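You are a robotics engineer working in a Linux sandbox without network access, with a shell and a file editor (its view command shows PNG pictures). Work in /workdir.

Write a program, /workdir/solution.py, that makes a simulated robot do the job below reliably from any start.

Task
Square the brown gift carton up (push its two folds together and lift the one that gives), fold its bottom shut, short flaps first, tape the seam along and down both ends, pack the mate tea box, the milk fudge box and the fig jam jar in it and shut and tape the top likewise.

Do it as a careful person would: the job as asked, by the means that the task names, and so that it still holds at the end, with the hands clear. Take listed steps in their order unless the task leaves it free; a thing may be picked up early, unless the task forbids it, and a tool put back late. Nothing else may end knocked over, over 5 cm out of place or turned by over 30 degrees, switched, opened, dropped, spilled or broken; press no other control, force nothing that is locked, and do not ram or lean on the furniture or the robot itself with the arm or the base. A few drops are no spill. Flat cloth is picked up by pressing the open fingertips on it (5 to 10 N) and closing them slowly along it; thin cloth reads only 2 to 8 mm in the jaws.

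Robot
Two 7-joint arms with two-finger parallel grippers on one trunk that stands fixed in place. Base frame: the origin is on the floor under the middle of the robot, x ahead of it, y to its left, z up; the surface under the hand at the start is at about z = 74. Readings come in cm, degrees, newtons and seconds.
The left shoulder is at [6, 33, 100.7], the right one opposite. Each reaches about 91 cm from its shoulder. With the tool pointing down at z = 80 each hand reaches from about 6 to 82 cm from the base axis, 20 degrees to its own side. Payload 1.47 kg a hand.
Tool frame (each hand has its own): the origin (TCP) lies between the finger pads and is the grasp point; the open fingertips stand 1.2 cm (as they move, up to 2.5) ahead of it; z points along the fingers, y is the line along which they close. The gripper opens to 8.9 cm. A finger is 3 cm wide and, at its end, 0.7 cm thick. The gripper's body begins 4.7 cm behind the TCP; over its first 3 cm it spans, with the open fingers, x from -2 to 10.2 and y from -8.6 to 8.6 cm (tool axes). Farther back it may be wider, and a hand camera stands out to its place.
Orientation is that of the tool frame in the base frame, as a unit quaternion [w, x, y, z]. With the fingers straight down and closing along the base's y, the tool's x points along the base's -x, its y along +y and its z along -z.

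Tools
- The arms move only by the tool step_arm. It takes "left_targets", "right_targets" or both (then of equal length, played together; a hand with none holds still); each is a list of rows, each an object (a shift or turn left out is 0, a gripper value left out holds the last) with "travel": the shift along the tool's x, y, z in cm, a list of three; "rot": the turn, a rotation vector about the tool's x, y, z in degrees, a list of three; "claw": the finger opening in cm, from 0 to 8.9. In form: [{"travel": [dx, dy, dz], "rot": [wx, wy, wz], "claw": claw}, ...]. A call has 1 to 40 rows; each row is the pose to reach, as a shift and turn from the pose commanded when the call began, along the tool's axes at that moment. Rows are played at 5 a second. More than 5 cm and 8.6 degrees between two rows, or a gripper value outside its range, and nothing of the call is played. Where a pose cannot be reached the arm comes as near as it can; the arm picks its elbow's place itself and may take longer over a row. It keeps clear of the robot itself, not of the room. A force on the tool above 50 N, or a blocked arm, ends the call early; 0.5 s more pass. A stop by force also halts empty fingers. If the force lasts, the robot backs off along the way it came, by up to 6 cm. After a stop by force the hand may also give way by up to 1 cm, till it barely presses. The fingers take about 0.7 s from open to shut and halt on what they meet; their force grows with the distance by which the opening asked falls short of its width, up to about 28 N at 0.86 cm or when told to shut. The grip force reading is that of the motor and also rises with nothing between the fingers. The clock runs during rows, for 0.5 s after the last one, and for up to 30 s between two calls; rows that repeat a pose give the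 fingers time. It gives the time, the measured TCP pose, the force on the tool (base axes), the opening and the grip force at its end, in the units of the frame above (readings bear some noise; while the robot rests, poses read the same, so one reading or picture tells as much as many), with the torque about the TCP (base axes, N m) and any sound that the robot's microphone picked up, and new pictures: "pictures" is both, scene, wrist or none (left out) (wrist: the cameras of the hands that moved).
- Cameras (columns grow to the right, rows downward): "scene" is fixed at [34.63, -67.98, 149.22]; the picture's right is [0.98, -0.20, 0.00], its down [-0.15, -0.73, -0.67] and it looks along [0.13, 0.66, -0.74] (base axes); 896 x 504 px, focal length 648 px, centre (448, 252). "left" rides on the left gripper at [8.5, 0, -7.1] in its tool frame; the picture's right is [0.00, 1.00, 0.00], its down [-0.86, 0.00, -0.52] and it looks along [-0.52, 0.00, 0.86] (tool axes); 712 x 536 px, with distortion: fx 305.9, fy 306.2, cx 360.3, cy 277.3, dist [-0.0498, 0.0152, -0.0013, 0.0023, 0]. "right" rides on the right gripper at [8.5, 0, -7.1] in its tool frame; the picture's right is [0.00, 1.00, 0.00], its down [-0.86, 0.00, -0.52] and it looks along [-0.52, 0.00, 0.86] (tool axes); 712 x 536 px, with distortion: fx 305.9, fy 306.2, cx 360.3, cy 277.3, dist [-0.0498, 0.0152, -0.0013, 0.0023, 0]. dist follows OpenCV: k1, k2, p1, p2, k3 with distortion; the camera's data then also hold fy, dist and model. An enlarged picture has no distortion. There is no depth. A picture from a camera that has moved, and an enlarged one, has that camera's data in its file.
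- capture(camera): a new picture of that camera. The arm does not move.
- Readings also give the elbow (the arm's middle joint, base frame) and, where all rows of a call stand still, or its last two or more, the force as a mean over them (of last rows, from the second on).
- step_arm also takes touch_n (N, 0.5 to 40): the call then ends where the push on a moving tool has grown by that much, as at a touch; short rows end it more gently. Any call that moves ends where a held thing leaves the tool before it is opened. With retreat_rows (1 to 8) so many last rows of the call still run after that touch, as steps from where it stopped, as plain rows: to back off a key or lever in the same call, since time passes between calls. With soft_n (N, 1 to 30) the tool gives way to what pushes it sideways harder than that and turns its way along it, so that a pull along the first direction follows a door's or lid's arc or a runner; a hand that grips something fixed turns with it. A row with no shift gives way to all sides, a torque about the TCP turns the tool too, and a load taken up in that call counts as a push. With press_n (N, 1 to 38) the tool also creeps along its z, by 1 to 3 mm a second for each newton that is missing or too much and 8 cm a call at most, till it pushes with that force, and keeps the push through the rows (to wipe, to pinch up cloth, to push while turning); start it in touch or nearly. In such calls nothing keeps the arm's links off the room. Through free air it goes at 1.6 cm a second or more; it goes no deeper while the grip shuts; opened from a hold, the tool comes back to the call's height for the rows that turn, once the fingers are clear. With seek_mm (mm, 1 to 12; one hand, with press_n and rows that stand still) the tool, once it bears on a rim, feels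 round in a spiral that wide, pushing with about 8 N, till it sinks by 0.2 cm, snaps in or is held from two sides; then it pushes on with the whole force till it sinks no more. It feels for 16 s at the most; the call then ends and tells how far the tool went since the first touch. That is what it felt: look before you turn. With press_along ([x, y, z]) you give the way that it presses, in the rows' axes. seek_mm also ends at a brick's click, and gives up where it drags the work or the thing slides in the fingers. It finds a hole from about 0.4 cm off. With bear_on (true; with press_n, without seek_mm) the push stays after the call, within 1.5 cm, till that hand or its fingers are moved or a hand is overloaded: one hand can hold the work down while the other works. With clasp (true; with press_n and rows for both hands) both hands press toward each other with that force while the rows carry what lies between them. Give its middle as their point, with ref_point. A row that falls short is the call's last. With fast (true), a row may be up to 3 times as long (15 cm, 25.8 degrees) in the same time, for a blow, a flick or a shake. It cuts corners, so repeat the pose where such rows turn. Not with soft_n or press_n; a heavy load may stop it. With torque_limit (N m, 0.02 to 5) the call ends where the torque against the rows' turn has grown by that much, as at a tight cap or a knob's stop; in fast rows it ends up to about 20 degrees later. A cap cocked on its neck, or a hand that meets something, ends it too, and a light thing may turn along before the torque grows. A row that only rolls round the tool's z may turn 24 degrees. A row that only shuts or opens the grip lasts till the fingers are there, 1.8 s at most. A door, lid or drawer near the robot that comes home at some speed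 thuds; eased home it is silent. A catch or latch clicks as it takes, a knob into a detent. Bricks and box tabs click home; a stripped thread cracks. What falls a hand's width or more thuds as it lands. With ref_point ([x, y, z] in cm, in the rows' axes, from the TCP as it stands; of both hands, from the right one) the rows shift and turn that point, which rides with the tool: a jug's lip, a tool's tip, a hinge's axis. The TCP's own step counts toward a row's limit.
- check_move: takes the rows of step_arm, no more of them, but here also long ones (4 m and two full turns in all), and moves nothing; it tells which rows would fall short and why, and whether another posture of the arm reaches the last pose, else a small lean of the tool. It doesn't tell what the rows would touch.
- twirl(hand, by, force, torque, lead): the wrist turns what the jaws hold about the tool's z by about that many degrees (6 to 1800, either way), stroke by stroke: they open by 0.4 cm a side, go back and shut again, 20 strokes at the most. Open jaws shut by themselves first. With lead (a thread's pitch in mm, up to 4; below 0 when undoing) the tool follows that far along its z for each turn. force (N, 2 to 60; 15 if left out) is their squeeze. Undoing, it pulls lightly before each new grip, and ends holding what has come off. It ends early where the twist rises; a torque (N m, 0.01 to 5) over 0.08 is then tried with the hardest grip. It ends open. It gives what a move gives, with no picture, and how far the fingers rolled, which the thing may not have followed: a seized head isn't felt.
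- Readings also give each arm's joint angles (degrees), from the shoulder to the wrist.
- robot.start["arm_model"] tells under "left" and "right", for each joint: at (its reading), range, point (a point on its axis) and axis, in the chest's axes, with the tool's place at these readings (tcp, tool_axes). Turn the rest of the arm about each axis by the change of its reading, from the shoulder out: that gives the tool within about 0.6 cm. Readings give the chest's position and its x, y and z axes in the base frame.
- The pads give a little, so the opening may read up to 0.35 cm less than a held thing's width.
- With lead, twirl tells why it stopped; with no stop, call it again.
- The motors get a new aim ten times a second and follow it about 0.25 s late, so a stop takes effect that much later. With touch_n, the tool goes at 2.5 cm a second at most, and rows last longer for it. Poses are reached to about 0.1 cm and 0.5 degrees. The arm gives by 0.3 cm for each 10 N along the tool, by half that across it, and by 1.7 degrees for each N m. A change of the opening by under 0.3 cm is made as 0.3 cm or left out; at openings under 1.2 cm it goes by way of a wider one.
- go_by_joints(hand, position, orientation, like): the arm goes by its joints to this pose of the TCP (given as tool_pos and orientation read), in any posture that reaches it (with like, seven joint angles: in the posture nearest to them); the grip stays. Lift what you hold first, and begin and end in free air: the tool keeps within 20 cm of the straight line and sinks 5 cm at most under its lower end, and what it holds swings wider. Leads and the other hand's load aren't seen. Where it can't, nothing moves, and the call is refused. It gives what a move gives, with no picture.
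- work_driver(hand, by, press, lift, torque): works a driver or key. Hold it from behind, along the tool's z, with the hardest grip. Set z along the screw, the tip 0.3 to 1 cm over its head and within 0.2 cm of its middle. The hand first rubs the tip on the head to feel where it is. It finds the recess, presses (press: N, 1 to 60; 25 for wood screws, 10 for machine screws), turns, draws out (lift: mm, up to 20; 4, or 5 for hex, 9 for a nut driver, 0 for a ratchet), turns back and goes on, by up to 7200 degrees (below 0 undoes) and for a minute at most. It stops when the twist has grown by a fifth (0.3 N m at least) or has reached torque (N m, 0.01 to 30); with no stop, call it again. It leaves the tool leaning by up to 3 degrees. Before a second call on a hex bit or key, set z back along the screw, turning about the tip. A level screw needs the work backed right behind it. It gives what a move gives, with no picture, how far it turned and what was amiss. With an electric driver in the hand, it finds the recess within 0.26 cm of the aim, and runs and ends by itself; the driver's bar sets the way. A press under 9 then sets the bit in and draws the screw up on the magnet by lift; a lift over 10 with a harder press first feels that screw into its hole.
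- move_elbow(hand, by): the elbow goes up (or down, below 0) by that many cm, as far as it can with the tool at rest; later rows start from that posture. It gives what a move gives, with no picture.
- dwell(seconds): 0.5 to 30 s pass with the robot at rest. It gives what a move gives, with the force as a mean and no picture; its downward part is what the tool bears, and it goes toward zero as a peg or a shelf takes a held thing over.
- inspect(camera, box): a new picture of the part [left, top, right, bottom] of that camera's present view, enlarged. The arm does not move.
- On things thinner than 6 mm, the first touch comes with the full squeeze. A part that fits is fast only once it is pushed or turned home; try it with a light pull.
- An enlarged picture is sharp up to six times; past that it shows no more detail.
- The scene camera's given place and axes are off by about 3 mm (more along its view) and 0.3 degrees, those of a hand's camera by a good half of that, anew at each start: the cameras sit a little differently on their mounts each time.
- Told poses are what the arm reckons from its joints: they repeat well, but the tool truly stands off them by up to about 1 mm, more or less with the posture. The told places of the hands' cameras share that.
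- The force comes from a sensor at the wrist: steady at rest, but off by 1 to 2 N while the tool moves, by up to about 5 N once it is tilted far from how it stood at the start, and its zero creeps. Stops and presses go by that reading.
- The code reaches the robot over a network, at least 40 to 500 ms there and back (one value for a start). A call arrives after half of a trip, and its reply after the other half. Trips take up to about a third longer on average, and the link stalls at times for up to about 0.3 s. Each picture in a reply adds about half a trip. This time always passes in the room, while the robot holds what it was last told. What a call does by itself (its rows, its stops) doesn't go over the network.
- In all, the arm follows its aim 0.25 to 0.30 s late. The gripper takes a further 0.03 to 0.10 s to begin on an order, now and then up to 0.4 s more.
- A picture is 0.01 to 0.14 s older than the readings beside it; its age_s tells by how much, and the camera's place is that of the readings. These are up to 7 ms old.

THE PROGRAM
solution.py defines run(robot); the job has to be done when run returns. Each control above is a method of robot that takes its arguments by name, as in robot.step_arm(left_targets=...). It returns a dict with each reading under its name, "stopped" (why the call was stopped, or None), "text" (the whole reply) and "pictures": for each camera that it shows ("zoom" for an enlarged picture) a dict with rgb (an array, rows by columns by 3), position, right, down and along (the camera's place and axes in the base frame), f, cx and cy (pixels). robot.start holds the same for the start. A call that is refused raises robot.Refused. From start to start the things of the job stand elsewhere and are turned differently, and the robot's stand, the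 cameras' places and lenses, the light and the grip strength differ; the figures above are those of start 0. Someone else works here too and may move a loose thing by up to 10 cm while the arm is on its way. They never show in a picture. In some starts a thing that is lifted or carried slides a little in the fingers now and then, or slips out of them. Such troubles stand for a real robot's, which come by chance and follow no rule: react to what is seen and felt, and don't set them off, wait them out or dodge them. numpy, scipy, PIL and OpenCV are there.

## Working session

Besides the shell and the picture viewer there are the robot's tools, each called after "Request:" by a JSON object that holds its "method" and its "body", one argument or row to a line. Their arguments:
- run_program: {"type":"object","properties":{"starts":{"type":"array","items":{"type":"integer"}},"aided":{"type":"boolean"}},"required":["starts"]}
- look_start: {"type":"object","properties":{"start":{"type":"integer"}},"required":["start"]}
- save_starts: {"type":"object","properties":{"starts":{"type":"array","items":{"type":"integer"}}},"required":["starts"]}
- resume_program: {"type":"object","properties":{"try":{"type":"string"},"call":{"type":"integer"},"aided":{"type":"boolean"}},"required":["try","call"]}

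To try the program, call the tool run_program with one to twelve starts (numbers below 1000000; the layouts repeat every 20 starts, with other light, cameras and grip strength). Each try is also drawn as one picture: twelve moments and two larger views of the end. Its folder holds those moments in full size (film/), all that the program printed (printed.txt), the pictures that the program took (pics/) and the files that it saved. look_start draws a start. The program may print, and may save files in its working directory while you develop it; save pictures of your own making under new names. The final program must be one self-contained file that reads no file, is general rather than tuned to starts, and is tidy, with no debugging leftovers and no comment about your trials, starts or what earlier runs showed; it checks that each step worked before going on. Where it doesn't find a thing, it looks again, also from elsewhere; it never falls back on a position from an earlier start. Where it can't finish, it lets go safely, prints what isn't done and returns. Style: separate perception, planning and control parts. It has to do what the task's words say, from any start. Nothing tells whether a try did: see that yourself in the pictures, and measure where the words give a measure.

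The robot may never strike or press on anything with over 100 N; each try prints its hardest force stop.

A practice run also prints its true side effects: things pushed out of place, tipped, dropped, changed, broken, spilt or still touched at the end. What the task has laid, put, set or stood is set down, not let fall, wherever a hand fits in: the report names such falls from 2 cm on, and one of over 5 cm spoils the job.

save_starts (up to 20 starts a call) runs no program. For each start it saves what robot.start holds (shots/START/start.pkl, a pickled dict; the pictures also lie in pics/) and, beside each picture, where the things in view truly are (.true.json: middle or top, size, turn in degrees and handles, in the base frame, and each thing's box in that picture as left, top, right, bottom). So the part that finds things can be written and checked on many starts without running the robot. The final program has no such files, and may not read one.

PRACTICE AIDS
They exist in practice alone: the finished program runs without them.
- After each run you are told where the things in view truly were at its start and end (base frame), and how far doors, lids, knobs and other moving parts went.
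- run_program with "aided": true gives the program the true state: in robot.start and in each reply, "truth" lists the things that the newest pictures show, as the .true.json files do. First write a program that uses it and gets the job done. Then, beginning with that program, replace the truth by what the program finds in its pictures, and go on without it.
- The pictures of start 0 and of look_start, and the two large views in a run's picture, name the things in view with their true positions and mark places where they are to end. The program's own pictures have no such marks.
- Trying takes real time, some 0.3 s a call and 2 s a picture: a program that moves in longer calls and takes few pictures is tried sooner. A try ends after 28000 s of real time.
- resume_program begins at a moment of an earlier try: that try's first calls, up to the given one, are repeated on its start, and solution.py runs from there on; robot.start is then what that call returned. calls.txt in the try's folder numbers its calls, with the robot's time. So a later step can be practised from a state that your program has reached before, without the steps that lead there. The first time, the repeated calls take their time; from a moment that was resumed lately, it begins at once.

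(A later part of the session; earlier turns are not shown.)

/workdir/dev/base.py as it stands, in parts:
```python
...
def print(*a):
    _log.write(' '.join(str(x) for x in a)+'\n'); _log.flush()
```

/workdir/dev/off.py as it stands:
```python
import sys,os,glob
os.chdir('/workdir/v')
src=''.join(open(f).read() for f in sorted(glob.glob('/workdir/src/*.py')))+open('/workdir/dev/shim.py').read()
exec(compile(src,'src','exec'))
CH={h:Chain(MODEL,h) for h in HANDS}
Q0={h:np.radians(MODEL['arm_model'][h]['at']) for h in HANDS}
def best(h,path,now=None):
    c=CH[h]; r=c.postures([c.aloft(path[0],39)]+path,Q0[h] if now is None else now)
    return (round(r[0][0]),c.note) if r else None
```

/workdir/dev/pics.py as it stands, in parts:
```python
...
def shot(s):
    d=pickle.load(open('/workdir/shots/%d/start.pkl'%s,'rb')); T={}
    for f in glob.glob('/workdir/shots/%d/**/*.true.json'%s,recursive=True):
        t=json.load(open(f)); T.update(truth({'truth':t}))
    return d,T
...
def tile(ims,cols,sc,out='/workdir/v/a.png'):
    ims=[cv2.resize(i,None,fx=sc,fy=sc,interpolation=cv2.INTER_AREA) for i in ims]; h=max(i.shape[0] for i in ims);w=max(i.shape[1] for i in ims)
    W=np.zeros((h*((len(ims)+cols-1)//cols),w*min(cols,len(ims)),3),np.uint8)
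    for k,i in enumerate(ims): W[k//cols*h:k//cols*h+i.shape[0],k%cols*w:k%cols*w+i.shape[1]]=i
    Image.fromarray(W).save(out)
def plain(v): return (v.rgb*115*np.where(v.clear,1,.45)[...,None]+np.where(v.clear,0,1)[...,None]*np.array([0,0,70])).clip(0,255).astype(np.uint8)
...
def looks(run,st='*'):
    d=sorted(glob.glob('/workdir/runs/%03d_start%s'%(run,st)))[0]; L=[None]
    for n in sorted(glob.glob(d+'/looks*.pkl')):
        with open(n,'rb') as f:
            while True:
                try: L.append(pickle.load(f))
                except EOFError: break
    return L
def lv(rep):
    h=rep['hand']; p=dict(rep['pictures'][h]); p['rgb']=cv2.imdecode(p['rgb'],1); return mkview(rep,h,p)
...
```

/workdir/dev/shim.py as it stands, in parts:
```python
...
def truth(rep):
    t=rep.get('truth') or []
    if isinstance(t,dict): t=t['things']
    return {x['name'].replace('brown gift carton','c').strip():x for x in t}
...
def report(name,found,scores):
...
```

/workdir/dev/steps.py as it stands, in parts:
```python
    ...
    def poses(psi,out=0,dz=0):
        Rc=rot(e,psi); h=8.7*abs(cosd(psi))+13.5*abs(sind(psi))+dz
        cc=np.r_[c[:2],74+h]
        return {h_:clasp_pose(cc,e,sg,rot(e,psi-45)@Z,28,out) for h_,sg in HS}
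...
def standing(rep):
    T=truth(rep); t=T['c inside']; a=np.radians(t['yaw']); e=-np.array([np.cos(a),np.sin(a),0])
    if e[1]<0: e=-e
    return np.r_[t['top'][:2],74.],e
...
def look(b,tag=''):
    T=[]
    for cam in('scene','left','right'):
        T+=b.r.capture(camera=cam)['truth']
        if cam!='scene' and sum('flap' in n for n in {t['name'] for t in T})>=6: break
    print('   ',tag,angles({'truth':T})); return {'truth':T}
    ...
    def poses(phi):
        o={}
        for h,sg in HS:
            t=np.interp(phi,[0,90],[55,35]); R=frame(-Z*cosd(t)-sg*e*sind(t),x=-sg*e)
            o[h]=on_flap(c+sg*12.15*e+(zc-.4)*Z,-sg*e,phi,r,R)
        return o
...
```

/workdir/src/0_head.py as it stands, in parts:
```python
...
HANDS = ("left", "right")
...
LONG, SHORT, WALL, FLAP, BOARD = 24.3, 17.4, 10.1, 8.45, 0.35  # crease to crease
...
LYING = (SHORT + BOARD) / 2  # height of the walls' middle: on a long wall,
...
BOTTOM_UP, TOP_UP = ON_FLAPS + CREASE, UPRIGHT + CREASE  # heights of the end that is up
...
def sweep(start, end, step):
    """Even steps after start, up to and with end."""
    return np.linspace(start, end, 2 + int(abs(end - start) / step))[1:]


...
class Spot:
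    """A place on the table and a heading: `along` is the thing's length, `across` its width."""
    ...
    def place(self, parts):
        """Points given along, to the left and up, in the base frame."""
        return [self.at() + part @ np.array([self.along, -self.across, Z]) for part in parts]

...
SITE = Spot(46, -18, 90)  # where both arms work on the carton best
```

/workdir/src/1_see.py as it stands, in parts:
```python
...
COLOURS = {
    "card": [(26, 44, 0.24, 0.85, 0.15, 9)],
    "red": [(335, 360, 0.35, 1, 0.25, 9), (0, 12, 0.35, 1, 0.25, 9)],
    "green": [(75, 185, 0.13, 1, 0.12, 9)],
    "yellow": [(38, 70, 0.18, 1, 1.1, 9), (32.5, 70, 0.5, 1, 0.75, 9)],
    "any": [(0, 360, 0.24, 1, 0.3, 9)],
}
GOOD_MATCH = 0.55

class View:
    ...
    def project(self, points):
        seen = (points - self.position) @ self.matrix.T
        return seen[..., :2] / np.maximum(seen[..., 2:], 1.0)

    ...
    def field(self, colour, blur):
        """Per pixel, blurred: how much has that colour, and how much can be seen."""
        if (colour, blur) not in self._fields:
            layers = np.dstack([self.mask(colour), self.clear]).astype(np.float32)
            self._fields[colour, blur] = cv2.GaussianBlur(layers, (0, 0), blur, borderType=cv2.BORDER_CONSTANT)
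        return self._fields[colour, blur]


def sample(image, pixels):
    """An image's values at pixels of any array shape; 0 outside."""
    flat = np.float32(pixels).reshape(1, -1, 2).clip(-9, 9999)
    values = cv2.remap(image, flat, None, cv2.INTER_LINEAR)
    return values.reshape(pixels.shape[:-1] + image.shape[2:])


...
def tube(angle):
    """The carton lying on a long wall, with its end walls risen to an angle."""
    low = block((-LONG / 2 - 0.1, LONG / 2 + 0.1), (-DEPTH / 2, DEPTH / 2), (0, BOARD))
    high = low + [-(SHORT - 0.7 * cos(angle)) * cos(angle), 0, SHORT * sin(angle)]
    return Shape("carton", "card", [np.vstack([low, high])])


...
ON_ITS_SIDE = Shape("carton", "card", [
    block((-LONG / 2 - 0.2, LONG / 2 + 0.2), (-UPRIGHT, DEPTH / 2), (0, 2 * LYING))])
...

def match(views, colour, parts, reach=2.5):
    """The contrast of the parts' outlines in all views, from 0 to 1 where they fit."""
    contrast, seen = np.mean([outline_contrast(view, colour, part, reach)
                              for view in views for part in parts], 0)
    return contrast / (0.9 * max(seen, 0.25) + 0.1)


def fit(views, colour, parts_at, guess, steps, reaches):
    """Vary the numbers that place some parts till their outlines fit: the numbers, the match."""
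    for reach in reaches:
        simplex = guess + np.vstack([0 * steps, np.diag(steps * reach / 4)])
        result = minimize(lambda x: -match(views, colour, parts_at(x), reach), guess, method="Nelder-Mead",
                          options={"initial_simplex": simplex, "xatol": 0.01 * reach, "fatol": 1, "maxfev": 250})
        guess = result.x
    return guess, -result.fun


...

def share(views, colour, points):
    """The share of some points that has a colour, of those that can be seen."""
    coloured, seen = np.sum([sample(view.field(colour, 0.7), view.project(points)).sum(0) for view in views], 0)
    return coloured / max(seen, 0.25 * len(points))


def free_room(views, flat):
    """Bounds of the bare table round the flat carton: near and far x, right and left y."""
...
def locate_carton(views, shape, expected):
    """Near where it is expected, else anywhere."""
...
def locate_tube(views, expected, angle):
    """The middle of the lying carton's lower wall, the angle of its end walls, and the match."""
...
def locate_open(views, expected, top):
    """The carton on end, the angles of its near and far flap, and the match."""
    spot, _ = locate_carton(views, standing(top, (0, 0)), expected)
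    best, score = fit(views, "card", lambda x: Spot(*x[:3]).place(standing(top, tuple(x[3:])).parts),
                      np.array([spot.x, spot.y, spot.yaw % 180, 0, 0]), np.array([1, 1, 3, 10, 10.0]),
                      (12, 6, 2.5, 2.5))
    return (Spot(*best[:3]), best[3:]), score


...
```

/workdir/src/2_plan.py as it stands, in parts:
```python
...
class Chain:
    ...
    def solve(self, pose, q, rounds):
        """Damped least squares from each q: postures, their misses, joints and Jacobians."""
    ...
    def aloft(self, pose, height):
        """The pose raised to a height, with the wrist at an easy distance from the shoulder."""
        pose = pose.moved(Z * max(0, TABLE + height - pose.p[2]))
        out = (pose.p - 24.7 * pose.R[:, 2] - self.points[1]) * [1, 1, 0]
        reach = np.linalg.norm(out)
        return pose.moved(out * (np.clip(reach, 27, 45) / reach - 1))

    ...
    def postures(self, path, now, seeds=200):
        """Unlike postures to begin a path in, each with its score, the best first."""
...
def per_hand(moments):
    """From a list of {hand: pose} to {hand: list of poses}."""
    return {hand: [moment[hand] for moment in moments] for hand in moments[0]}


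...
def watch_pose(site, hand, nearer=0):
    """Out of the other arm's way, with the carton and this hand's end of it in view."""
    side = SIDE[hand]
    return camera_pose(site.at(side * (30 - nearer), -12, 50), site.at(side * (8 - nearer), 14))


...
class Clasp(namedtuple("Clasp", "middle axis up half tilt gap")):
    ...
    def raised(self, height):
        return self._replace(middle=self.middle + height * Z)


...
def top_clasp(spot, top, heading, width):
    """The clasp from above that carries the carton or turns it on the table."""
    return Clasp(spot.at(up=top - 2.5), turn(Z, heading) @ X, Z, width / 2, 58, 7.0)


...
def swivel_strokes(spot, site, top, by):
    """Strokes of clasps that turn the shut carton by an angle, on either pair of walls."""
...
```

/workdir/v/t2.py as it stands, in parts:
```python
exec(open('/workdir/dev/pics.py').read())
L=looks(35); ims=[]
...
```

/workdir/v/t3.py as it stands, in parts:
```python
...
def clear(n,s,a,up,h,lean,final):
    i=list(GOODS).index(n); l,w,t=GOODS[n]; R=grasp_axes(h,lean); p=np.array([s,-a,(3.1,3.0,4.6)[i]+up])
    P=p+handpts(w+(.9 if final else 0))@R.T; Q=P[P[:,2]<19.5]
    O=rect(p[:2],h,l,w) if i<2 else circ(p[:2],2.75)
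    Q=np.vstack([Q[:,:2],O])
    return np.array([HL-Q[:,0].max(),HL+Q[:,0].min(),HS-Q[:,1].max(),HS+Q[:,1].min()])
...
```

```bash
cd /workdir && cat > /tmp/b.py <<'E'
exec(open('/workdir/dev/pics.py').read())
import sys
COLOURS['card']=[(float(sys.argv[2]),46,float(sys.argv[1]),0.85,0.15,9)]
CASES=[(39,19,(1,2),'flat'),(39,19,(5,6),'tube'),(39,19,(13,14),'tube'),(39,19,(23,24),'tube'),(39,1,(7,8),'tube'),(38,2,(1,2),'flat'),(38,7,(1,2),'flat'),(36,3,(9,10),'tube'),(36,3,(11,12),'open'),(36,3,(15,),'shut'),(35,3,(11,12),'open')]
def loc_open(views,expected,top):
    spot, _ = locate_carton(views, standing(top, (0, 0)), expected)
    best, score = fit(views, "card", lambda x: Spot(*x[:3]).place(standing(top, tuple(np.clip(x[3:],-20,90))).parts),
                      np.array([spot.x, spot.y, spot.yaw % 180, 0, 0]), np.array([1, 1, 3, 10, 10.0]), (12, 6, 2.5, 2.5))
    return Spot(*best[:3]),standing(top,tuple(np.clip(best[3:],-20,90))),best[3:]
for run,st,ks,what in CASES:
    L=looks(run,st); vs=[lv(L[k]) for k in ks]; TR.clear()
    for k in ks: TR.update(truth(L[k]))
    o=[]
    for name in ('flat' if what=='flat' else 'tube','open','shut','side'):
        if name in('flat','tube'):
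            (sp,a),_=locate_tube(vs,SITE,2 if name=='flat' else 88); sh=tube(a); ex=round(a)
        elif name=='open': sp,sh,ex=loc_open(vs,SITE,BOTTOM_UP); ex=ex.round()
        else:
            sh=standing(BOTTOM_UP) if name=='shut' else ON_ITS_SIDE; sp,_=locate_carton(vs,sh,SITE); ex=''
        o.append('%s %s'%(name,np.round([match(vs,'card',sp.place(sh.parts),r) for r in (2.5,4,6)],2)))
        if name==what: report('carton',sp,[0]); e=open('log.txt').read().split('\n')[-2].split('err')[1][:18]+str(ex)
    print(run,st,what,*o,e)
E
python3 /tmp/b.py 0.24 26 > /tmp/o1 & python3 /tmp/b.py 0.17 24 > /tmp/o2; wait; cat /tmp/o1; echo; cat /tmp/o2
```

```text
39 19 flat flat [0.79 0.85 0.87] open [0.26 0.28 0.31] shut [0.3  0.35 0.38] side [0.27 0.3  0.33]  0.11 -0.44 -0.2 L4
39 19 tube tube [0.64 0.72 0.76] open [0.33 0.39 0.42] shut [0.33 0.42 0.49] side [0.37 0.48 0.56]  0.06 -0.31 0.2 RW86
39 19 tube tube [0.62 0.72 0.77] open [0.42 0.47 0.49] shut [0.41 0.43 0.45] side [0.36 0.42 0.47]  0.09 -0.31 0.4 RW83
39 19 tube tube [0.62 0.71 0.76] open [0.44 0.49 0.51] shut [0.44 0.49 0.51] side [0.38 0.45 0.5 ]  0.06 -0.29 0.6 RW83
39 1 tube tube [0.62 0.68 0.7 ] open [0.34 0.4  0.43] shut [0.33 0.41 0.47] side [0.41 0.5  0.55]  0.12 -0.17 0.2 RW87
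38 2 flat flat [0.58 0.71 0.79] open [0.32 0.36 0.39] shut [0.37 0.42 0.45] side [0.33 0.38 0.42]  0.18 -0.16 -0.1 R4
38 7 flat flat [0.66 0.78 0.83] open [0.22 0.28 0.32] shut [0.24 0.27 0.3 ] side [0.29 0.35 0.39]  -0.36 -0.24 -0.0 4
36 3 tube tube [0.58 0.67 0.73] open [0.42 0.46 0.49] shut [0.36 0.39 0.41] side [0.4  0.43 0.46]  -0.23 -0.15 -0.1 82
36 3 open tube [0.37 0.43 0.47] open [0.58 0.69 0.75] shut [0.43 0.48 0.5 ] side [0.35 0.41 0.46]  -0.37 -0.41 -0.8 [ 2. -4.]
36 3 shut tube [0.43 0.5  0.56] open [0.65 0.7  0.73] shut [0.65 0.7  0.73] side [0.62 0.71 0.75]  -0.70 -0.77 -1.3 
35 3 open tube [0.36 0.42 0.47] open [0.56 0.68 0.74] shut [0.43 0.48 0.5 ] side [0.34 0.41 0.45]  -0.31 -0.18 0.3 [2. 0.]Traceback (most recent call last):
  File "/tmp/b.py", line 21, in <module>
    if name==what: report('carton',sp,[0]); e=open('log.txt').read().split('\n')[-2].split('err')[1][:18]+str(ex)
                                              ~~~~~~~~~~~~~~~~~~~~~~~~~~~~~~~~~~~~~~~~~~~~~~~~~~~^^^
IndexError: list index out of range
```

```bash
cd /workdir && sed -i "s#^import sys#import sys; _log=open('log%s.txt'%sys.argv[1],'w')#; s#open('log.txt')#open('log%s.txt'%sys.argv[1])#" /tmp/b.py; python3 /tmp/b.py 0.2 24 > /tmp/o1 & python3 /tmp/b.py 0.16 24 > /tmp/o2; wait; cat /tmp/o1; echo; cat /tmp/o2
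```

```text
39 19 flat flat [0.78 0.85 0.87] open [0.24 0.26 0.29] shut [0.29 0.34 0.37] side [0.27 0.3  0.33]  0.14 -0.43 -0.1 L4
39 19 tube tube [0.61 0.7  0.76] open [0.32 0.39 0.43] shut [0.32 0.42 0.49] side [0.38 0.48 0.56]  0.12 -0.33 0.8 RW86
39 19 tube tube [0.58 0.7  0.76] open [0.37 0.43 0.48] shut [0.41 0.43 0.46] side [0.36 0.41 0.48]  0.11 -0.34 0.3 RW83
39 19 tube tube [0.59 0.69 0.75] open [0.46 0.49 0.52] shut [0.44 0.46 0.49] side [0.38 0.44 0.5 ]  0.09 -0.29 0.5 RW82
39 1 tube tube [0.64 0.7  0.73] open [0.36 0.43 0.46] shut [0.35 0.43 0.49] side [0.43 0.52 0.57]  0.19 -0.17 0.3 RW87
38 2 flat flat [0.61 0.73 0.8 ] open [0.32 0.36 0.39] shut [0.37 0.41 0.44] side [0.33 0.38 0.41]  0.17 -0.14 -0.1 R3
38 7 flat flat [0.69 0.8  0.84] open [0.23 0.29 0.33] shut [0.24 0.28 0.31] side [0.3  0.35 0.39]  -0.37 -0.25 -0.2 4
36 3 tube tube [0.63 0.71 0.76] open [0.42 0.48 0.51] shut [0.38 0.41 0.44] side [0.42 0.45 0.48]  -0.21 -0.15 -0.1 82
36 3 open tube [0.39 0.45 0.48] open [0.61 0.71 0.76] shut [0.47 0.51 0.52] side [0.38 0.43 0.47]  -0.33 -0.40 -0.7 [ 2. -4.]
36 3 shut tube [0.45 0.51 0.55] open [0.67 0.7  0.72] shut [0.69 0.75 0.77] side [0.63 0.72 0.76]  -0.67 -0.69 -1.2 
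35 3 open tube [0.38 0.44 0.49] open [0.6  0.7  0.76] shut [0.45 0.5  0.52] side [0.37 0.43 0.47]  -0.28 -0.13 0.3 [2. 1.]

39 19 flat flat [0.79 0.85 0.87] open [0.24 0.27 0.3 ] shut [0.31 0.35 0.38] side [0.27 0.3  0.33]  0.10 -0.45 -0.2 L4
39 19 tube tube [0.65 0.72 0.76] open [0.33 0.39 0.42] shut [0.33 0.42 0.48] side [0.36 0.47 0.55]  0.03 -0.31 0.2 RW86
39 19 tube tube [0.63 0.72 0.77] open [0.4  0.45 0.48] shut [0.41 0.43 0.45] side [0.36 0.42 0.47]  0.06 -0.31 0.4 RW83
39 19 tube tube [0.62 0.71 0.76] open [0.44 0.49 0.51] shut [0.44 0.49 0.51] side [0.38 0.45 0.5 ]  0.05 -0.30 0.6 RW83
39 1 tube tube [0.6  0.65 0.68] open [0.33 0.39 0.42] shut [0.32 0.39 0.45] side [0.39 0.47 0.52]  0.12 -0.17 0.3 RW87
38 2 flat flat [0.57 0.7  0.78] open [0.32 0.36 0.39] shut [0.38 0.43 0.45] side [0.33 0.38 0.41]  0.17 -0.13 -0.1 R4
38 7 flat flat [0.64 0.76 0.82] open [0.22 0.28 0.32] shut [0.24 0.26 0.3 ] side [0.29 0.35 0.39]  -0.38 -0.23 -0.0 4
36 3 tube tube [0.56 0.65 0.71] open [0.4  0.45 0.47] shut [0.35 0.38 0.4 ] side [0.38 0.42 0.45]  -0.23 -0.13 -0.3 82
36 3 open tube [0.37 0.42 0.46] open [0.57 0.69 0.74] shut [0.42 0.47 0.49] side [0.34 0.41 0.45]  -0.39 -0.43 -0.8 [ 2. -5.]
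36 3 shut tube [0.42 0.47 0.54] open [0.51 0.56 0.61] shut [0.63 0.68 0.7 ] side [0.59 0.69 0.73]  -0.69 -0.79 -1.3 
35 3 open tube [0.35 0.41 0.46] open [0.55 0.67 0.73] shut [0.42 0.47 0.49] side [0.34 0.4  0.45]  -0.33 -0.19 0.4 [ 2. -0.]
```

```bash
cd /workdir && python3 - <<'E'
import re
p='src/1_see.py'; s=open(p).read()
s=s.replace('"card": [(26, 44, 0.24, 0.85, 0.15, 9)],','"card": [(24, 46, 0.2, 0.85, 0.15, 9)],')
s=s.replace('GOOD_MATCH = 0.55','GOOD_MATCH = 0.58')
s=s.replace('''        guess = result.x
    return guess, -result.fun
''','''        guess = result.x
    return guess, match(views, colour, parts_at(guess), 2 * reaches[-1])
''')
s=s.replace('def match(views, colour, parts, reach=2.5):','def match(views, colour, parts, reach):')
s=s.replace('''    best, score = fit(views, "card", lambda x: Spot(*x[:3]).place(standing(top, tuple(x[3:])).parts),
                      np.array([spot.x, spot.y, spot.yaw % 180, 0, 0]), np.array([1, 1, 3, 10, 10.0]),
                      (12, 6, 2.5, 2.5))
    return (Spot(*best[:3]), best[3:]), score
''','''    best, score = fit(views, "card",
                      lambda x: Spot(*x[:3]).place(standing(top, tuple(x[3:].clip(-20, 70))).parts),
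                      np.array([spot.x, spot.y, spot.yaw % 180, 0, 0]), np.array([1, 1, 3, 10, 10.0]),
                      (12, 6, 2.5, 2.5))
    return (Spot(*best[:3]), best[3:].clip(-20, 70)), score
''')
s=s.replace('''def share(views, colour, points):
    """The share of some points that has a colour, of those that can be seen."""
    coloured, seen = np.sum([sample(view.field(colour, 0.7), view.project(points)).sum(0) for view in views], 0)
    return coloured / max(seen, 0.25 * len(points))


''','')
open(p,'w').write(s)
E
cat > /tmp/c.py <<'E'
exec(open('/workdir/dev/off.py').read())
def prev(clasps): return per_hand([clasps[0].raised(14).poses(4), clasps[0].poses(3)]+[c.poses(0) for c in clasps[::3]+clasps[-1:]]+[clasps[-1].poses(2.5), clasps[-1].raised(12).poses(2.5)])
sp=Spot(58.4,-28,108); site=Spot(49.5,-21,90)
P=prev([top_clasp(p,2*LYING,p.yaw,LONG) for p in (sp,site)])
for h in HANDS:
    print(h,best(h,P[h]))
c=CH['right']
for p in [c.aloft(P['right'][0],39)]+P['right']:
    q,miss,_,_=c.solve(p,c.seeds,60); print(p.p,p.R[:,2],(miss<.1).sum(), np.degrees(q[miss<.1][:3]).round())
E
python3 /tmp/c.py
```

```text
left (-9, '[ 0.  0. -2.  0.  0. -0. -5.  0.] dip0 [ 44.  -4.  -5. 106.  21.  53. -43.] [ 30.   6.   2. 109.  34.  53. -76.]')
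right None
[ 43.71 -37.36 113.  ] [-0.16  0.5  -0.85] 115 [[  16.   82. -146.   83.   77.  178.  170.]
 [  16.   82. -146.   83.   77.  178.  170.]
 [  16.   82. -146.   83.   77.  178.  170.]]
[ 64.11 -45.58 104.15] [-0.16  0.5  -0.85] 0 []
[ 63.8  -44.63  90.15] [-0.16  0.5  -0.85] 96 [[ -32.  110.  167.   61. -121.  141.  -94.]
 [ -36.   47.   25.   65.    9.   89. -125.]
 [ 150. -111.   -9.   62. -125.  143.  -95.]]
[ 62.88 -41.77  90.15] [-0.16  0.5  -0.85] 97 [[ -30.  115.  169.   69. -119.  143.  -88.]
 [ -34.   42.   22.   74.   12.   85. -125.]
 [ 153. -116.   -5.   70. -126.  145.  -90.]]
[ 49.5  -35.48  90.15] [ 0.    0.53 -0.85] 125 [[ 131.  -41. -137.   89. -175.  -66.   76.]
 [ -80.  118.  119.  119.  -74.  109.  -49.]
 [ -32.    5.   15.  125.   33.   64. -125.]]
[ 49.5  -37.98  90.15] [ 0.    0.53 -0.85] 124 [[ 131.  -42. -139.   86. -175.  -68.   73.]
 [ -82.  118.  120.  117.  -74.  111.  -51.]
 [ -34.    7.   14.  123.   31.   66. -127.]]
[ 49.5  -37.98 102.15] [ 0.    0.53 -0.85] 111 [[ -34.   -0.   12.  111.   30.   83. -119.]
 [ 163.    0.  175.  111.   30.   83. -119.]
 [ 160.  -31.  175.   76. -149.  -89.   61.]]
```

```bash
cd /workdir && sed -n 655,700p runs/039_start10/calls.txt | tr '\n' ';' | cut -c1-1200; echo; cat > /tmp/c.py <<'E'
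exec(open('/workdir/dev/off.py').read())
def prev(clasps): return per_hand([clasps[0].raised(14).poses(4), clasps[0].poses(3)]+[c.poses(0) for c in clasps[::3]+clasps[-1:]]+[clasps[-1].poses(2.5), clasps[-1].raised(12).poses(2.5)])
for site in (Spot(40.5,-17,90),Spot(37,-15,90),Spot(46,-15,90),Spot(50,-21,90)):
  for top in (TOP_UP,BOTTOM_UP):
    st=swivel_strokes(Spot(site.x,site.y,89),site,top,181)
    P=prev([clasp for stroke in st for clasp in stroke + stroke[::-1]])
    for h in HANDS:
        c=CH[h]; now=c.postures([watch_pose(site,h)],Q0[h])[0][1]
        r=c.postures([c.aloft(P[h][0],39)]+P[h],now)
        print(site,top,h,c.note,[(round(s),np.degrees(q).round()) for s,q in r[1:2]])
E
python3 /tmp/c.py
```

```text
655 1211.3 s step_arm;656 1212.7 s step_arm;657 1212.9 s capture;658 1214.6 s step_arm;659 1215.7 s step_arm;660 1217.6 s step_arm;661 1219.5 s go_by_joints;662 1219.7 s check_move;663 1220.7 s step_arm;664 1222.0 s step_arm;665 1222.2 s capture;666 1222.5 s capture;667 1223.6 s step_arm;668 1226.8 s go_by_joints;669 1226.9 s check_move;670 1228.7 s step_arm;671 1229.6 s step_arm;672 1236.1 s go_by_joints;673 1236.3 s check_move;674 1238.2 s step_arm;675 1239.9 s step_arm;676 1241.6 s step_arm;677 1243.0 s step_arm;678 1244.3 s step_arm;679 1245.6 s step_arm;680 1246.8 s step_arm;681 1249.3 s step_arm;682 1250.4 s step_arm;683 1251.7 s step_arm;684 1254.0 s step_arm;685 1255.2 s step_arm;686 1257.2 s step_arm;687 1260.9 s step_arm;688 1261.1 s capture;689 1261.3 s capture;690 1261.6 s capture;691 1264.5 s step_arm;692 1269.6 s step_arm;693 1272.3 s step_arm;694 1277.4 s step_arm;695 1278.5 s step_arm;696 1278.7 s capture;697 1279.0 s capture;698 1279.3 s capture;699 1280.3 s step_arm;700 1280.5 s capture;

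(40.50 -17.00 90.0) 10.399999999999999 left [  0.   0.  -3. -22.  -6.  -0. -12.   0.] dip0 [ 62. -18. -27. 116.  20.  63. -62.] [  12.   24.   19.   95.   26.   68. -107.] [(-47, array([-46., -34.,  54., 111.,  59.,  89., -88.]))]
(40.50 -17.00 90.0) 10.399999999999999 right [-43.   0.  -4.  -2.   0.  -0. -10.   0.] dip0 [ -28.  -19.    2.  113.   30.  100. -114.] [-31. -61.   8. 169.  41.  72. -95.] [(-71, array([ 82., -75., -50., 113., -29.,  99., -51.]))]
(40.50 -17.00 90.0) 18.65 left [ -2.   0.  -2. -14.   0.  -0.  -8.   0.] dip0 [ 30. -16.   0. 115.  30.  67. -70.] [  48.   22.  -27.   84.   41.   86. -110.] [(-32, array([ 62., -18., -27., 116.,  20.,  63., -62.]))]
(40.50 -17.00 90.0) 18.65 right [-35.   0.  -4.   0.   0.  -0.  -8.   0.] dip0 [ -24.  -19.   -1.  113.   29.   99. -113.] [-27. -61.   2. 157.  33.  80. -86.] [(-52, array([   6.,  -22.,  -25.,  114.,   22.,   95., -105.]))]
(37.00 -15.00 90.0) 10.399999999999999 left [ -0.   0.  -5.  -9.   0.  -0. -21.   0.] dip0 [-44. -43.  47. 117.  62.  96. -92.] [ -98.  -31.  112.  102.   59.   86. -126.] [(-70, array([ 62., -27., -25., 123.,  16.,  63., -58.]))]
(37.00 -15.00 90.0) 10.399999999999999 right [-44.   0.  -7.  -6. -79.  -0. -15.   0.] dip0 [ -20.    1.   -3.   98. -151.  -94.   66.] [ -44.  -30.    6.  157. -139.  -62.   64.] [(-162, array([ 95., -50., -63.,  96., 162., -89., 123.]))]
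(37.00 -15.00 90.0) 18.65 left [ -4.   0.  -4.  -7.   0.  -0. -12.   0.] dip0 [ -7. -27.  27. 120.  44.  77. -79.] [   5.   13.   24.   97.   27.   77. -103.] [(-35, array([ 27., -23.,   2., 121.,  31.,  69., -70.]))]
(37.00 -15.00 90.0) 18.65 right [-44.   0.  -7.  -1.   0.  -0.  -8.   0.] dip0 [ -24.  -27.   -0.  120.   29.  100. -112.] [-29. -72.   2. 160.  34.  88. -83.] [(-75, array([ 70., -69., -47., 121., -20.,  94., -55.]))]
(46.00 -15.00 90.0) 10.399999999999999 left [  0.   0.  -5. -11.   0.  -0. -15.   0.] dip0 [ 119.   27. -114.  104.   57.   89.  -91.] [  58.   43.  -54.   78.   61.   94. -124.] [(-38, array([  94.,   59., -122.,  101.,   85.,  120., -100.]))]
(46.00 -15.00 90.0) 10.399999999999999 right [-27.   0.  -4.   0.   0.  -0. -11.   0.] dip0 [ -28.  -11.    8.  106.   32.   96. -110.] [-28. -47.  16. 163.  49.  62. -95.] [(-55, array([  10.,  -13.,  -25.,  107.,   26.,   93., -104.]))]
(46.00 -15.00 90.0) 18.65 left [  0.   0.  -3. -14.   0.  -0.  -7.   0.] dip0 [ 44.  -8. -18. 107.  28.  69. -73.] [  43.   33.  -32.   69.   47.   95. -113.] [(-32, array([  3.,  -8.,  19., 106.,  34.,  72., -77.]))]
(46.00 -15.00 90.0) 18.65 right [-23.   0.  -4.   0.   0.  -0.  -9.   0.] dip0 [ -28.  -11.    8.  106.   32.   96. -110.] [-29. -50.  11. 152.  42.  74. -87.] [(-41, array([  10.,  -13.,  -25.,  107.,   26.,   93., -104.]))]
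(50.00 -21.00 90.0) 10.399999999999999 left [  0.   0.  -7. -10.   0.  -0. -12.   0.] dip0 [ 97. -13. -61. 105.  17.  63. -62.] [  42.   53.  -36.   52.   58.   94. -112.] [(-32, array([ 119.,   26., -109.,  101.,   57.,   85.,  -86.]))]
(50.00 -21.00 90.0) 10.399999999999999 right [-13.   0.  -6.  -1.   0.  -0.  -8.   0.] dip0 [ -12.   -5.  -12.   99.   28.   98. -112.] [-13. -31.  -7. 154.  35.  52. -95.] [(-35, array([ -45.,   -5.,   19.,   99.,   31.,   99., -114.]))]
(50.00 -21.00 90.0) 18.65 left [  0.   0.  -7. -21.   0.  -0.  -5.   0.] dip0 [ 32.  -5.  -3. 104.  30.  68. -71.] [ 23.  56.   9.  29.  25.  99. -94.] [(-41, array([  2.,  -6.,  25., 104.,  33.,  69., -73.]))]
(50.00 -21.00 90.0) 18.65 right [-9.  0. -5. -5.  0. -0. -7.  0.] dip0 [ -18.   -5.   -6.   99.   29.   98. -112.] [-18. -36.  -3. 145.  32.  66. -88.] [(-41, array([  14.,   -6.,  -36.,   99.,   26.,   97., -110.]))]
```

```bash
cd /workdir && cat > /tmp/a.py <<'E'
exec(open('/workdir/dev/pics.py').read())
ims=[]
L=looks(38,3); M=looks(37,3)
for rep in (L[13],L[14],L[15],M[-3],M[-2],M[-1]):
    v=lv(rep); im=plain(v); T=truth(rep); g=[t for k,t in T.items() if 'gun' in k]
    print(g[0] if g else None)
    u=v.project(np.array(g[0]['centre'])).astype(int) if g else np.array([356,268])
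    x0=int(np.clip(u[0]-140,0,712-280)); y0=int(np.clip(u[1]-120,0,536-240)); ims.append(im[y0:y0+240,x0:x0+280])
tile(ims,3,1.7)
E
python3 /tmp/a.py
```

```text
{'name': 'red tape gun', 'centre': [35.2, -70.6, 78.9], 'size': [30.7, 12.5, 5.8], 'yaw': 81.0, 'tilt': 90, 'foot_top_z': [67.6, 90.3], 'handles': [[33.8, -79.9, 77.2]]}
{'name': 'red tape gun', 'centre': [35.2, -70.6, 78.9], 'size': [30.7, 12.5, 5.8], 'yaw': 81.0, 'tilt': 90, 'foot_top_z': [67.6, 90.3], 'handles': [[33.8, -79.9, 77.2]]}
{'name': 'red tape gun', 'centre': [35.2, -70.6, 78.9], 'size': [30.7, 12.5, 5.8], 'yaw': 81.0, 'tilt': 90, 'foot_top_z': [67.6, 90.3], 'handles': [[33.8, -79.9, 77.2]]}
None
{'name': 'red tape gun', 'centre': [36.4, -75.9, 76.7], 'size': [30.7, 12.5, 5.8], 'yaw': 115.0, 'tilt': 176, 'foot_top_z': [72.5, 80.9], 'handles': [[38.8, -85.1, 76.0]]}
{'name': 'red tape gun', 'centre': [36.4, -75.9, 76.7], 'size': [30.7, 12.5, 5.8], 'yaw': 115.0, 'tilt': 176, 'foot_top_z': [72.5, 80.9], 'handles': [[38.8, -85.1, 76.0]]}
```

View /workdir/v/a.png

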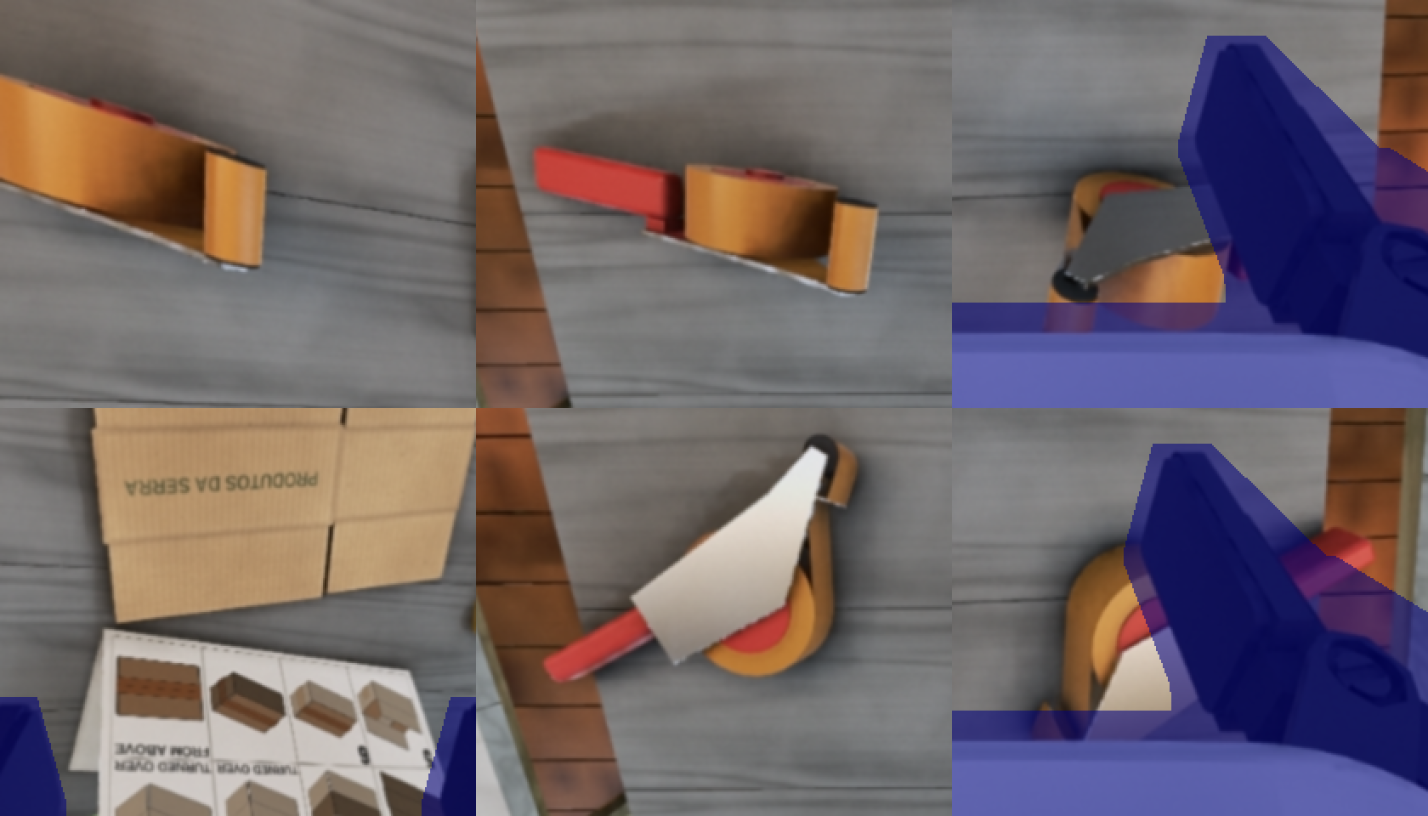

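```bash
cd /workdir && sed -n 160,218p runs/039_start14/calls.txt | awk '{printf "%s:%s:%s ", $1,$2,substr($4,1,4)}'; echo; sed -n 585,632p runs/039_start14/calls.txt | awk '{printf "%s:%s:%s ", $1,$2,substr($4,1,4)}'; echo; grep -h TROUBLE runs/03[678]*/log.txt | cut -c1-170; python3 - <<'E'
exec(open('/workdir/dev/pics.py').read())
L=looks(36,3)
for k in range(15,22): print(k,L[k]['hand'],L[k]['right_contact_force'],L[k]['right_moment'],L[k]['right_finger_gap'],L[k]['right_finger_force'],L[k]['right_tool_pos'])
E
```

```text
160:306.6:chec 161:308.1:step 162:309.5:step 163:309.8:capt 164:310.2:capt 165:311.8:step 166:317.8:go_b 167:318.0:chec 168:320.2:step 169:320.5:capt 170:321.9:step 171:325.1:step 172:327.1:step 173:327.3:capt 174:336.4:step 175:338.0:step 176:338.3:capt 177:340.1:step 178:341.3:step 179:344.6:step 180:345.6:step 181:347.6:step 182:348.8:step 183:352.6:step 184:353.6:step 185:356.4:step 186:357.6:step 187:360.0:step 188:362.4:step 189:365.9:step 190:367.3:step 191:368.5:step 192:370.7:step 193:373.1:step 194:375.5:step 195:377.9:step 196:380.3:step 197:382.7:step 198:384.7:step 199:386.2:step 200:387.2:step 201:387.5:capt 202:392.0:step 203:392.2:capt 204:394.9:step 205:395.2:capt 206:402.7:step 207:405.1:step 208:407.1:step 209:408.5:step 210:410.7:step 211:415.2:go_b 212:415.4:chec 213:417.0:step 214:418.4:step 215:418.6:capt 216:420.4:step 217:421.6:step 218:423.0:step 
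585:1102.5:capt 586:1103.0:capt 587:1104.7:step 588:1111.3:go_b 589:1111.5:chec 590:1114.5:step 591:1114.8:capt 592:1116.4:step 593:1119.7:step 594:1121.7:step 595:1122.0:capt 596:1131.9:step 597:1132.9:step 598:1133.1:capt 599:1135.0:step 600:1136.2:step 601:1139.9:step 602:1140.9:step 603:1142.9:step 604:1144.1:step 605:1147.8:step 606:1148.8:step 607:1151.5:step 608:1152.7:step 609:1155.2:step 610:1157.5:step 611:1161.1:step 612:1162.5:step 613:1163.7:step 614:1165.9:step 615:1168.3:step 616:1170.7:step 617:1173.1:step 618:1175.5:step 619:1177.9:step 620:1179.9:step 621:1181.3:step 622:1182.3:step 623:1182.5:capt 624:1186.4:step 625:1188.6:step 626:1189.6:step 627:1189.8:capt 628:1190.2:capt 629:1190.7:capt 630:1192.0:step 631:1197.6:go_b 632:1197.8:chec 
TROUBLE the tape has gaps t406 call 212 L F[-0.2  0.  11.3] g0.00 R F[-0.1 -0.3  0.4] g8.87 RW88 BW92 LW88 lb90 rb90 fb90 bb90 lt-0 rt0 ft-0 bt2 | [37.7, -21.3, 87.6] y-9
TROUBLE the tape has gaps t518 call 263 L F[-0.2 -0.1 10.9] g0.00 R F[-0.2  0.   0.6] g8.87 RW88 BW92 LW88 lb90 rb90 fb90 bb90 lt-0 rt0 ft-0 | [37.7, -21.3, 87.6] y-90.0 
TROUBLE the tape has gaps t630 call 314 L F[ 0.   0.1 11. ] g0.00 R F[-0.1 -0.1  0.7] g8.87 RW88 BW92 LW88 lb90 rb90 fb90 bb90 lt-0 rt0 ft-0 | [37.7, -21.3, 87.6] y-90.0 
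TROUBLE a move was stopped: stopped in row 16 (right hand): the held thing left the tool; the commanded pose is now the measured one t722 call 356 L F[-0.7  0.8 11.4] g0.
TROUBLE a move was stopped: stopped in row 14 (right hand): the held thing left the tool; the commanded pose is now the measured one t831 call 405 L F[ 0.2 -0.2 10.9] g0.
TROUBLE a move was stopped: stopped in row 40 (right hand): the held thing left the tool; the commanded pose is now the measured one z97.1 t186 call 83 L F[ 0.4 -0.5  0.7
TROUBLE the tape gun is not found z103.8 t212 call 105 L F[ 0.2 -0.5  0.6] g8.87 R F[0.  0.2 0.1] g8.87 RW2 BW178 rb-0 bb0 rt-0 bt0 | [41.0, -14.7, 74.2] y-81.0 t0
TROUBLE the left arm cannot reach what it has to z113.0 t377 call 192 L F[ 0.  -0.1  0.2] g8.87 R F[ 0.  -0.6 -0.7] g8.87 LW2 rb-0 lt0 | [47.8, -5.2, 74.2] y-84.0 t0
TROUBLE the left arm cannot reach what it has to z112.9 t507 call 255 L F[ 0.2 -1.  -0.4] g8.87 R F[-0.2 -0.9 -0.5] g8.87 LW2 rb-0 lt0 | [47.8, -5.2, 74.2] y-84.0 t0
TROUBLE the left arm cannot reach what it has to z112.9 t310 call 171 L F[ 0.   0.5 -0.2] g8.88 R F[ 0.3 -0.2  0. ] g8.88 LW2 rb-0 bb0 lt0 | [37.6, -7.0, 74.2] y-61.0 t0
TROUBLE the left arm cannot reach what it has to z113.0 t423 call 234 L F[0.4 0.6 0.1] g8.84 R F[ 0.8 -0.3  0.1] g8.88 LW2 bb0 lt0 | [37.6, -7.0, 74.2] y-61.0 t0
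TROUBLE a move was stopped: stopped in row 40 (right hand): the held thing left the tool; the commanded pose is now the measured one z113.6 t105 call 57 L F[ 0.3 -0.7  0.
TROUBLE the tape gun is not found z103.8 t135 call 80 L F[ 0.3 -0.5  1. ] g8.87 R F[-0.3  0.2 -0.1] g8.87 RW2 BW178 rb-0 bb0 rt-0 bt0 | [41.0, -14.7, 74.2] y-81.0 t0
TROUBLE the fudge box is not in the hand z86.0 t370 call 195 L F[-0.1  0.2 -0.1] g7.36 R F[-0.3 -0.2  0.6] g8.87 RW2 BW178 LW2 lb0 rb-0 fb0 lt0 ft0 bt0 | [41.0, -14.7, 74
15 right [-0.4, -0.1, 0.5] [-0.04, -0.08, 0.02] 8.87 0.0 [41.65, -47.14, 117.03]
16 right [-0.4, -0.1, 0.5] [-0.04, -0.08, 0.02] 8.87 0.0 [41.65, -47.14, 117.03]
17 right [-0.4, -0.4, 0.8] [-0.01, -0.07, 0.03] 6.48 0.1 [38.13, -61.46, 88.46]
18 right [-0.3, -0.2, -4.1] [-0.06, -0.11, 0.04] 2.19 27.9 [44.58, -50.98, 116.63]
19 right [-0.2, 0.0, -4.0] [0.07, -0.09, 0.01] 2.19 27.7 [45.15, -21.46, 115.41]
20 right [-0.1, -0.3, 0.4] [-0.01, -0.03, 0.01] 8.87 0.0 [41.67, -47.23, 117.04]
21 right [-0.1, -0.3, 0.4] [-0.01, -0.03, 0.01] 8.87 0.0 [41.67, -47.23, 117.04]
```

```bash
cd /workdir
cat > /tmp/c.py <<'E'
exec(open('/workdir/dev/off.py').read())
def prev(clasps): return per_hand([clasps[0].raised(6).poses(4), clasps[0].poses(3)]+[c.poses(0) for c in clasps[::3]+clasps[-1:]]+[clasps[-1].poses(2.5), clasps[-1].raised(6).poses(2.5)])
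for site in (Spot(37,-15,90),Spot(40.5,-17,90),Spot(50,-21,90)):
  for top in (TOP_UP,):
   for lo in (45,55,65):
    for tilt in (58,63):
     o=[]
     for a,b,w in ((90,lo+90,LONG),(lo,lo+90,SHORT),(lo,90,LONG)):
      P=prev([top_clasp(site,top,h,w)._replace(tilt=tilt) for h in [a,*sweep(a,b,7)]])
      for h in HANDS:
        c=CH[h]; r=c.postures([c.aloft(P[h][0],39)]+P[h],Q0[h],60); o.append(round(r[0][0]) if r else None)
     print(site,lo,tilt,o)
E
time python3 /tmp/c.py; cat > /tmp/d.py <<'E'
exec(open('/workdir/dev/pics.py').read())
for s in range(20):
    d,T=shot(s); c=T['c']; print(s,c['centre'],c['yaw'],[(k[:6],t['centre'][:2],t['yaw']) for k,t in T.items() if not k.startswith('c')and 'gun' in k or 'leaf' in k or 'card' in k])
E
python3 /tmp/d.py | cut -c1-200
```

```text
(37.00 -15.00 90.0) 45 58 [-92, -18, -35, -152, -12, -131]
(37.00 -15.00 90.0) 45 63 [-49, -19, -36, -136, -11, -132]
(37.00 -15.00 90.0) 55 58 [-74, -19, -47, -146, -11, -129]
(37.00 -15.00 90.0) 55 63 [-44, -20, -36, -148, -10, -125]
(37.00 -15.00 90.0) 65 58 [-88, -22, -59, -55, -10, -56]
(37.00 -15.00 90.0) 65 63 [-46, -21, -36, -53, -9, -54]
(40.50 -17.00 90.0) 45 58 [-44, -14, -35, -150, -11, -132]
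(40.50 -17.00 90.0) 45 63 [-34, -13, -34, -143, -10, -126]
(40.50 -17.00 90.0) 55 58 [-51, -17, -46, -60, -10, -68]
(40.50 -17.00 90.0) 55 63 [-35, -16, -35, -57, -9, -60]
(40.50 -17.00 90.0) 65 58 [-59, -18, -58, -42, -9, -42]
(40.50 -17.00 90.0) 65 63 [-34, -17, -34, -40, -8, -42]
(50.00 -21.00 90.0) 45 58 [-31, -19, None, -44, None, -46]
(50.00 -21.00 90.0) 45 63 [-23, -16, None, -40, None, -43]
(50.00 -21.00 90.0) 55 58 [-31, -30, -27, -29, -17, -25]
(50.00 -21.00 90.0) 55 63 [-22, -23, -21, -25, -16, -25]
(50.00 -21.00 90.0) 65 58 [-32, None, -27, -32, -11, -11]
(50.00 -21.00 90.0) 65 63 [-23, -37, -20, -25, -10, -10]
0 [47.9, -6.2, 74.2] -110.0 []
1 [54.4, -16.8, 74.2] -72.0 []
2 [38.1, -10.9, 74.2] -78.0 []
3 [41.0, -14.7, 74.2] -81.0 []
4 [39.3, -16.2, 74.2] -60.0 [('leafle', [75.9, -24.5], -76.0), ('red ta', [47.9, -58.6], 10.0)]
5 [53.6, -15.7, 74.2] -88.0 []
6 [57.9, -9.8, 74.2] -97.0 []
7 [57.0, -12.6, 74.2] -86.0 []
8 [49.8, -18.4, 74.2] -98.0 []
9 [44.2, -11.7, 74.2] -89.0 [('leafle', [70.2, -18.8], -82.0), ('red ta', [42.9, -53.6], 10.0)]
10 [33.4, -11.5, 74.2] -92.0 [('leafle', [66.1, -16.9], -84.0)]
11 [47.7, -5.6, 74.2] -108.0 [('leafle', [77.8, -4.7], -74.0)]
12 [43.0, -13.7, 74.2] -81.0 []
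13 [35.9, -11.4, 74.2] -69.0 []
14 [47.8, -5.2, 74.2] -84.0 []
15 [48.5, -8.5, 74.2] -90.0 []
16 [37.8, -17.7, 74.2] -89.0 []
17 [44.8, -14.8, 74.2] -86.0 []
18 [45.2, -11.4, 74.2] -88.0 []
19 [37.7, -7.0, 74.2] -62.0 [('leafle', [73.2, -9.1], -88.0)]
real	0m13.425s
user	0m13.371s
sys	0m0.079s
```

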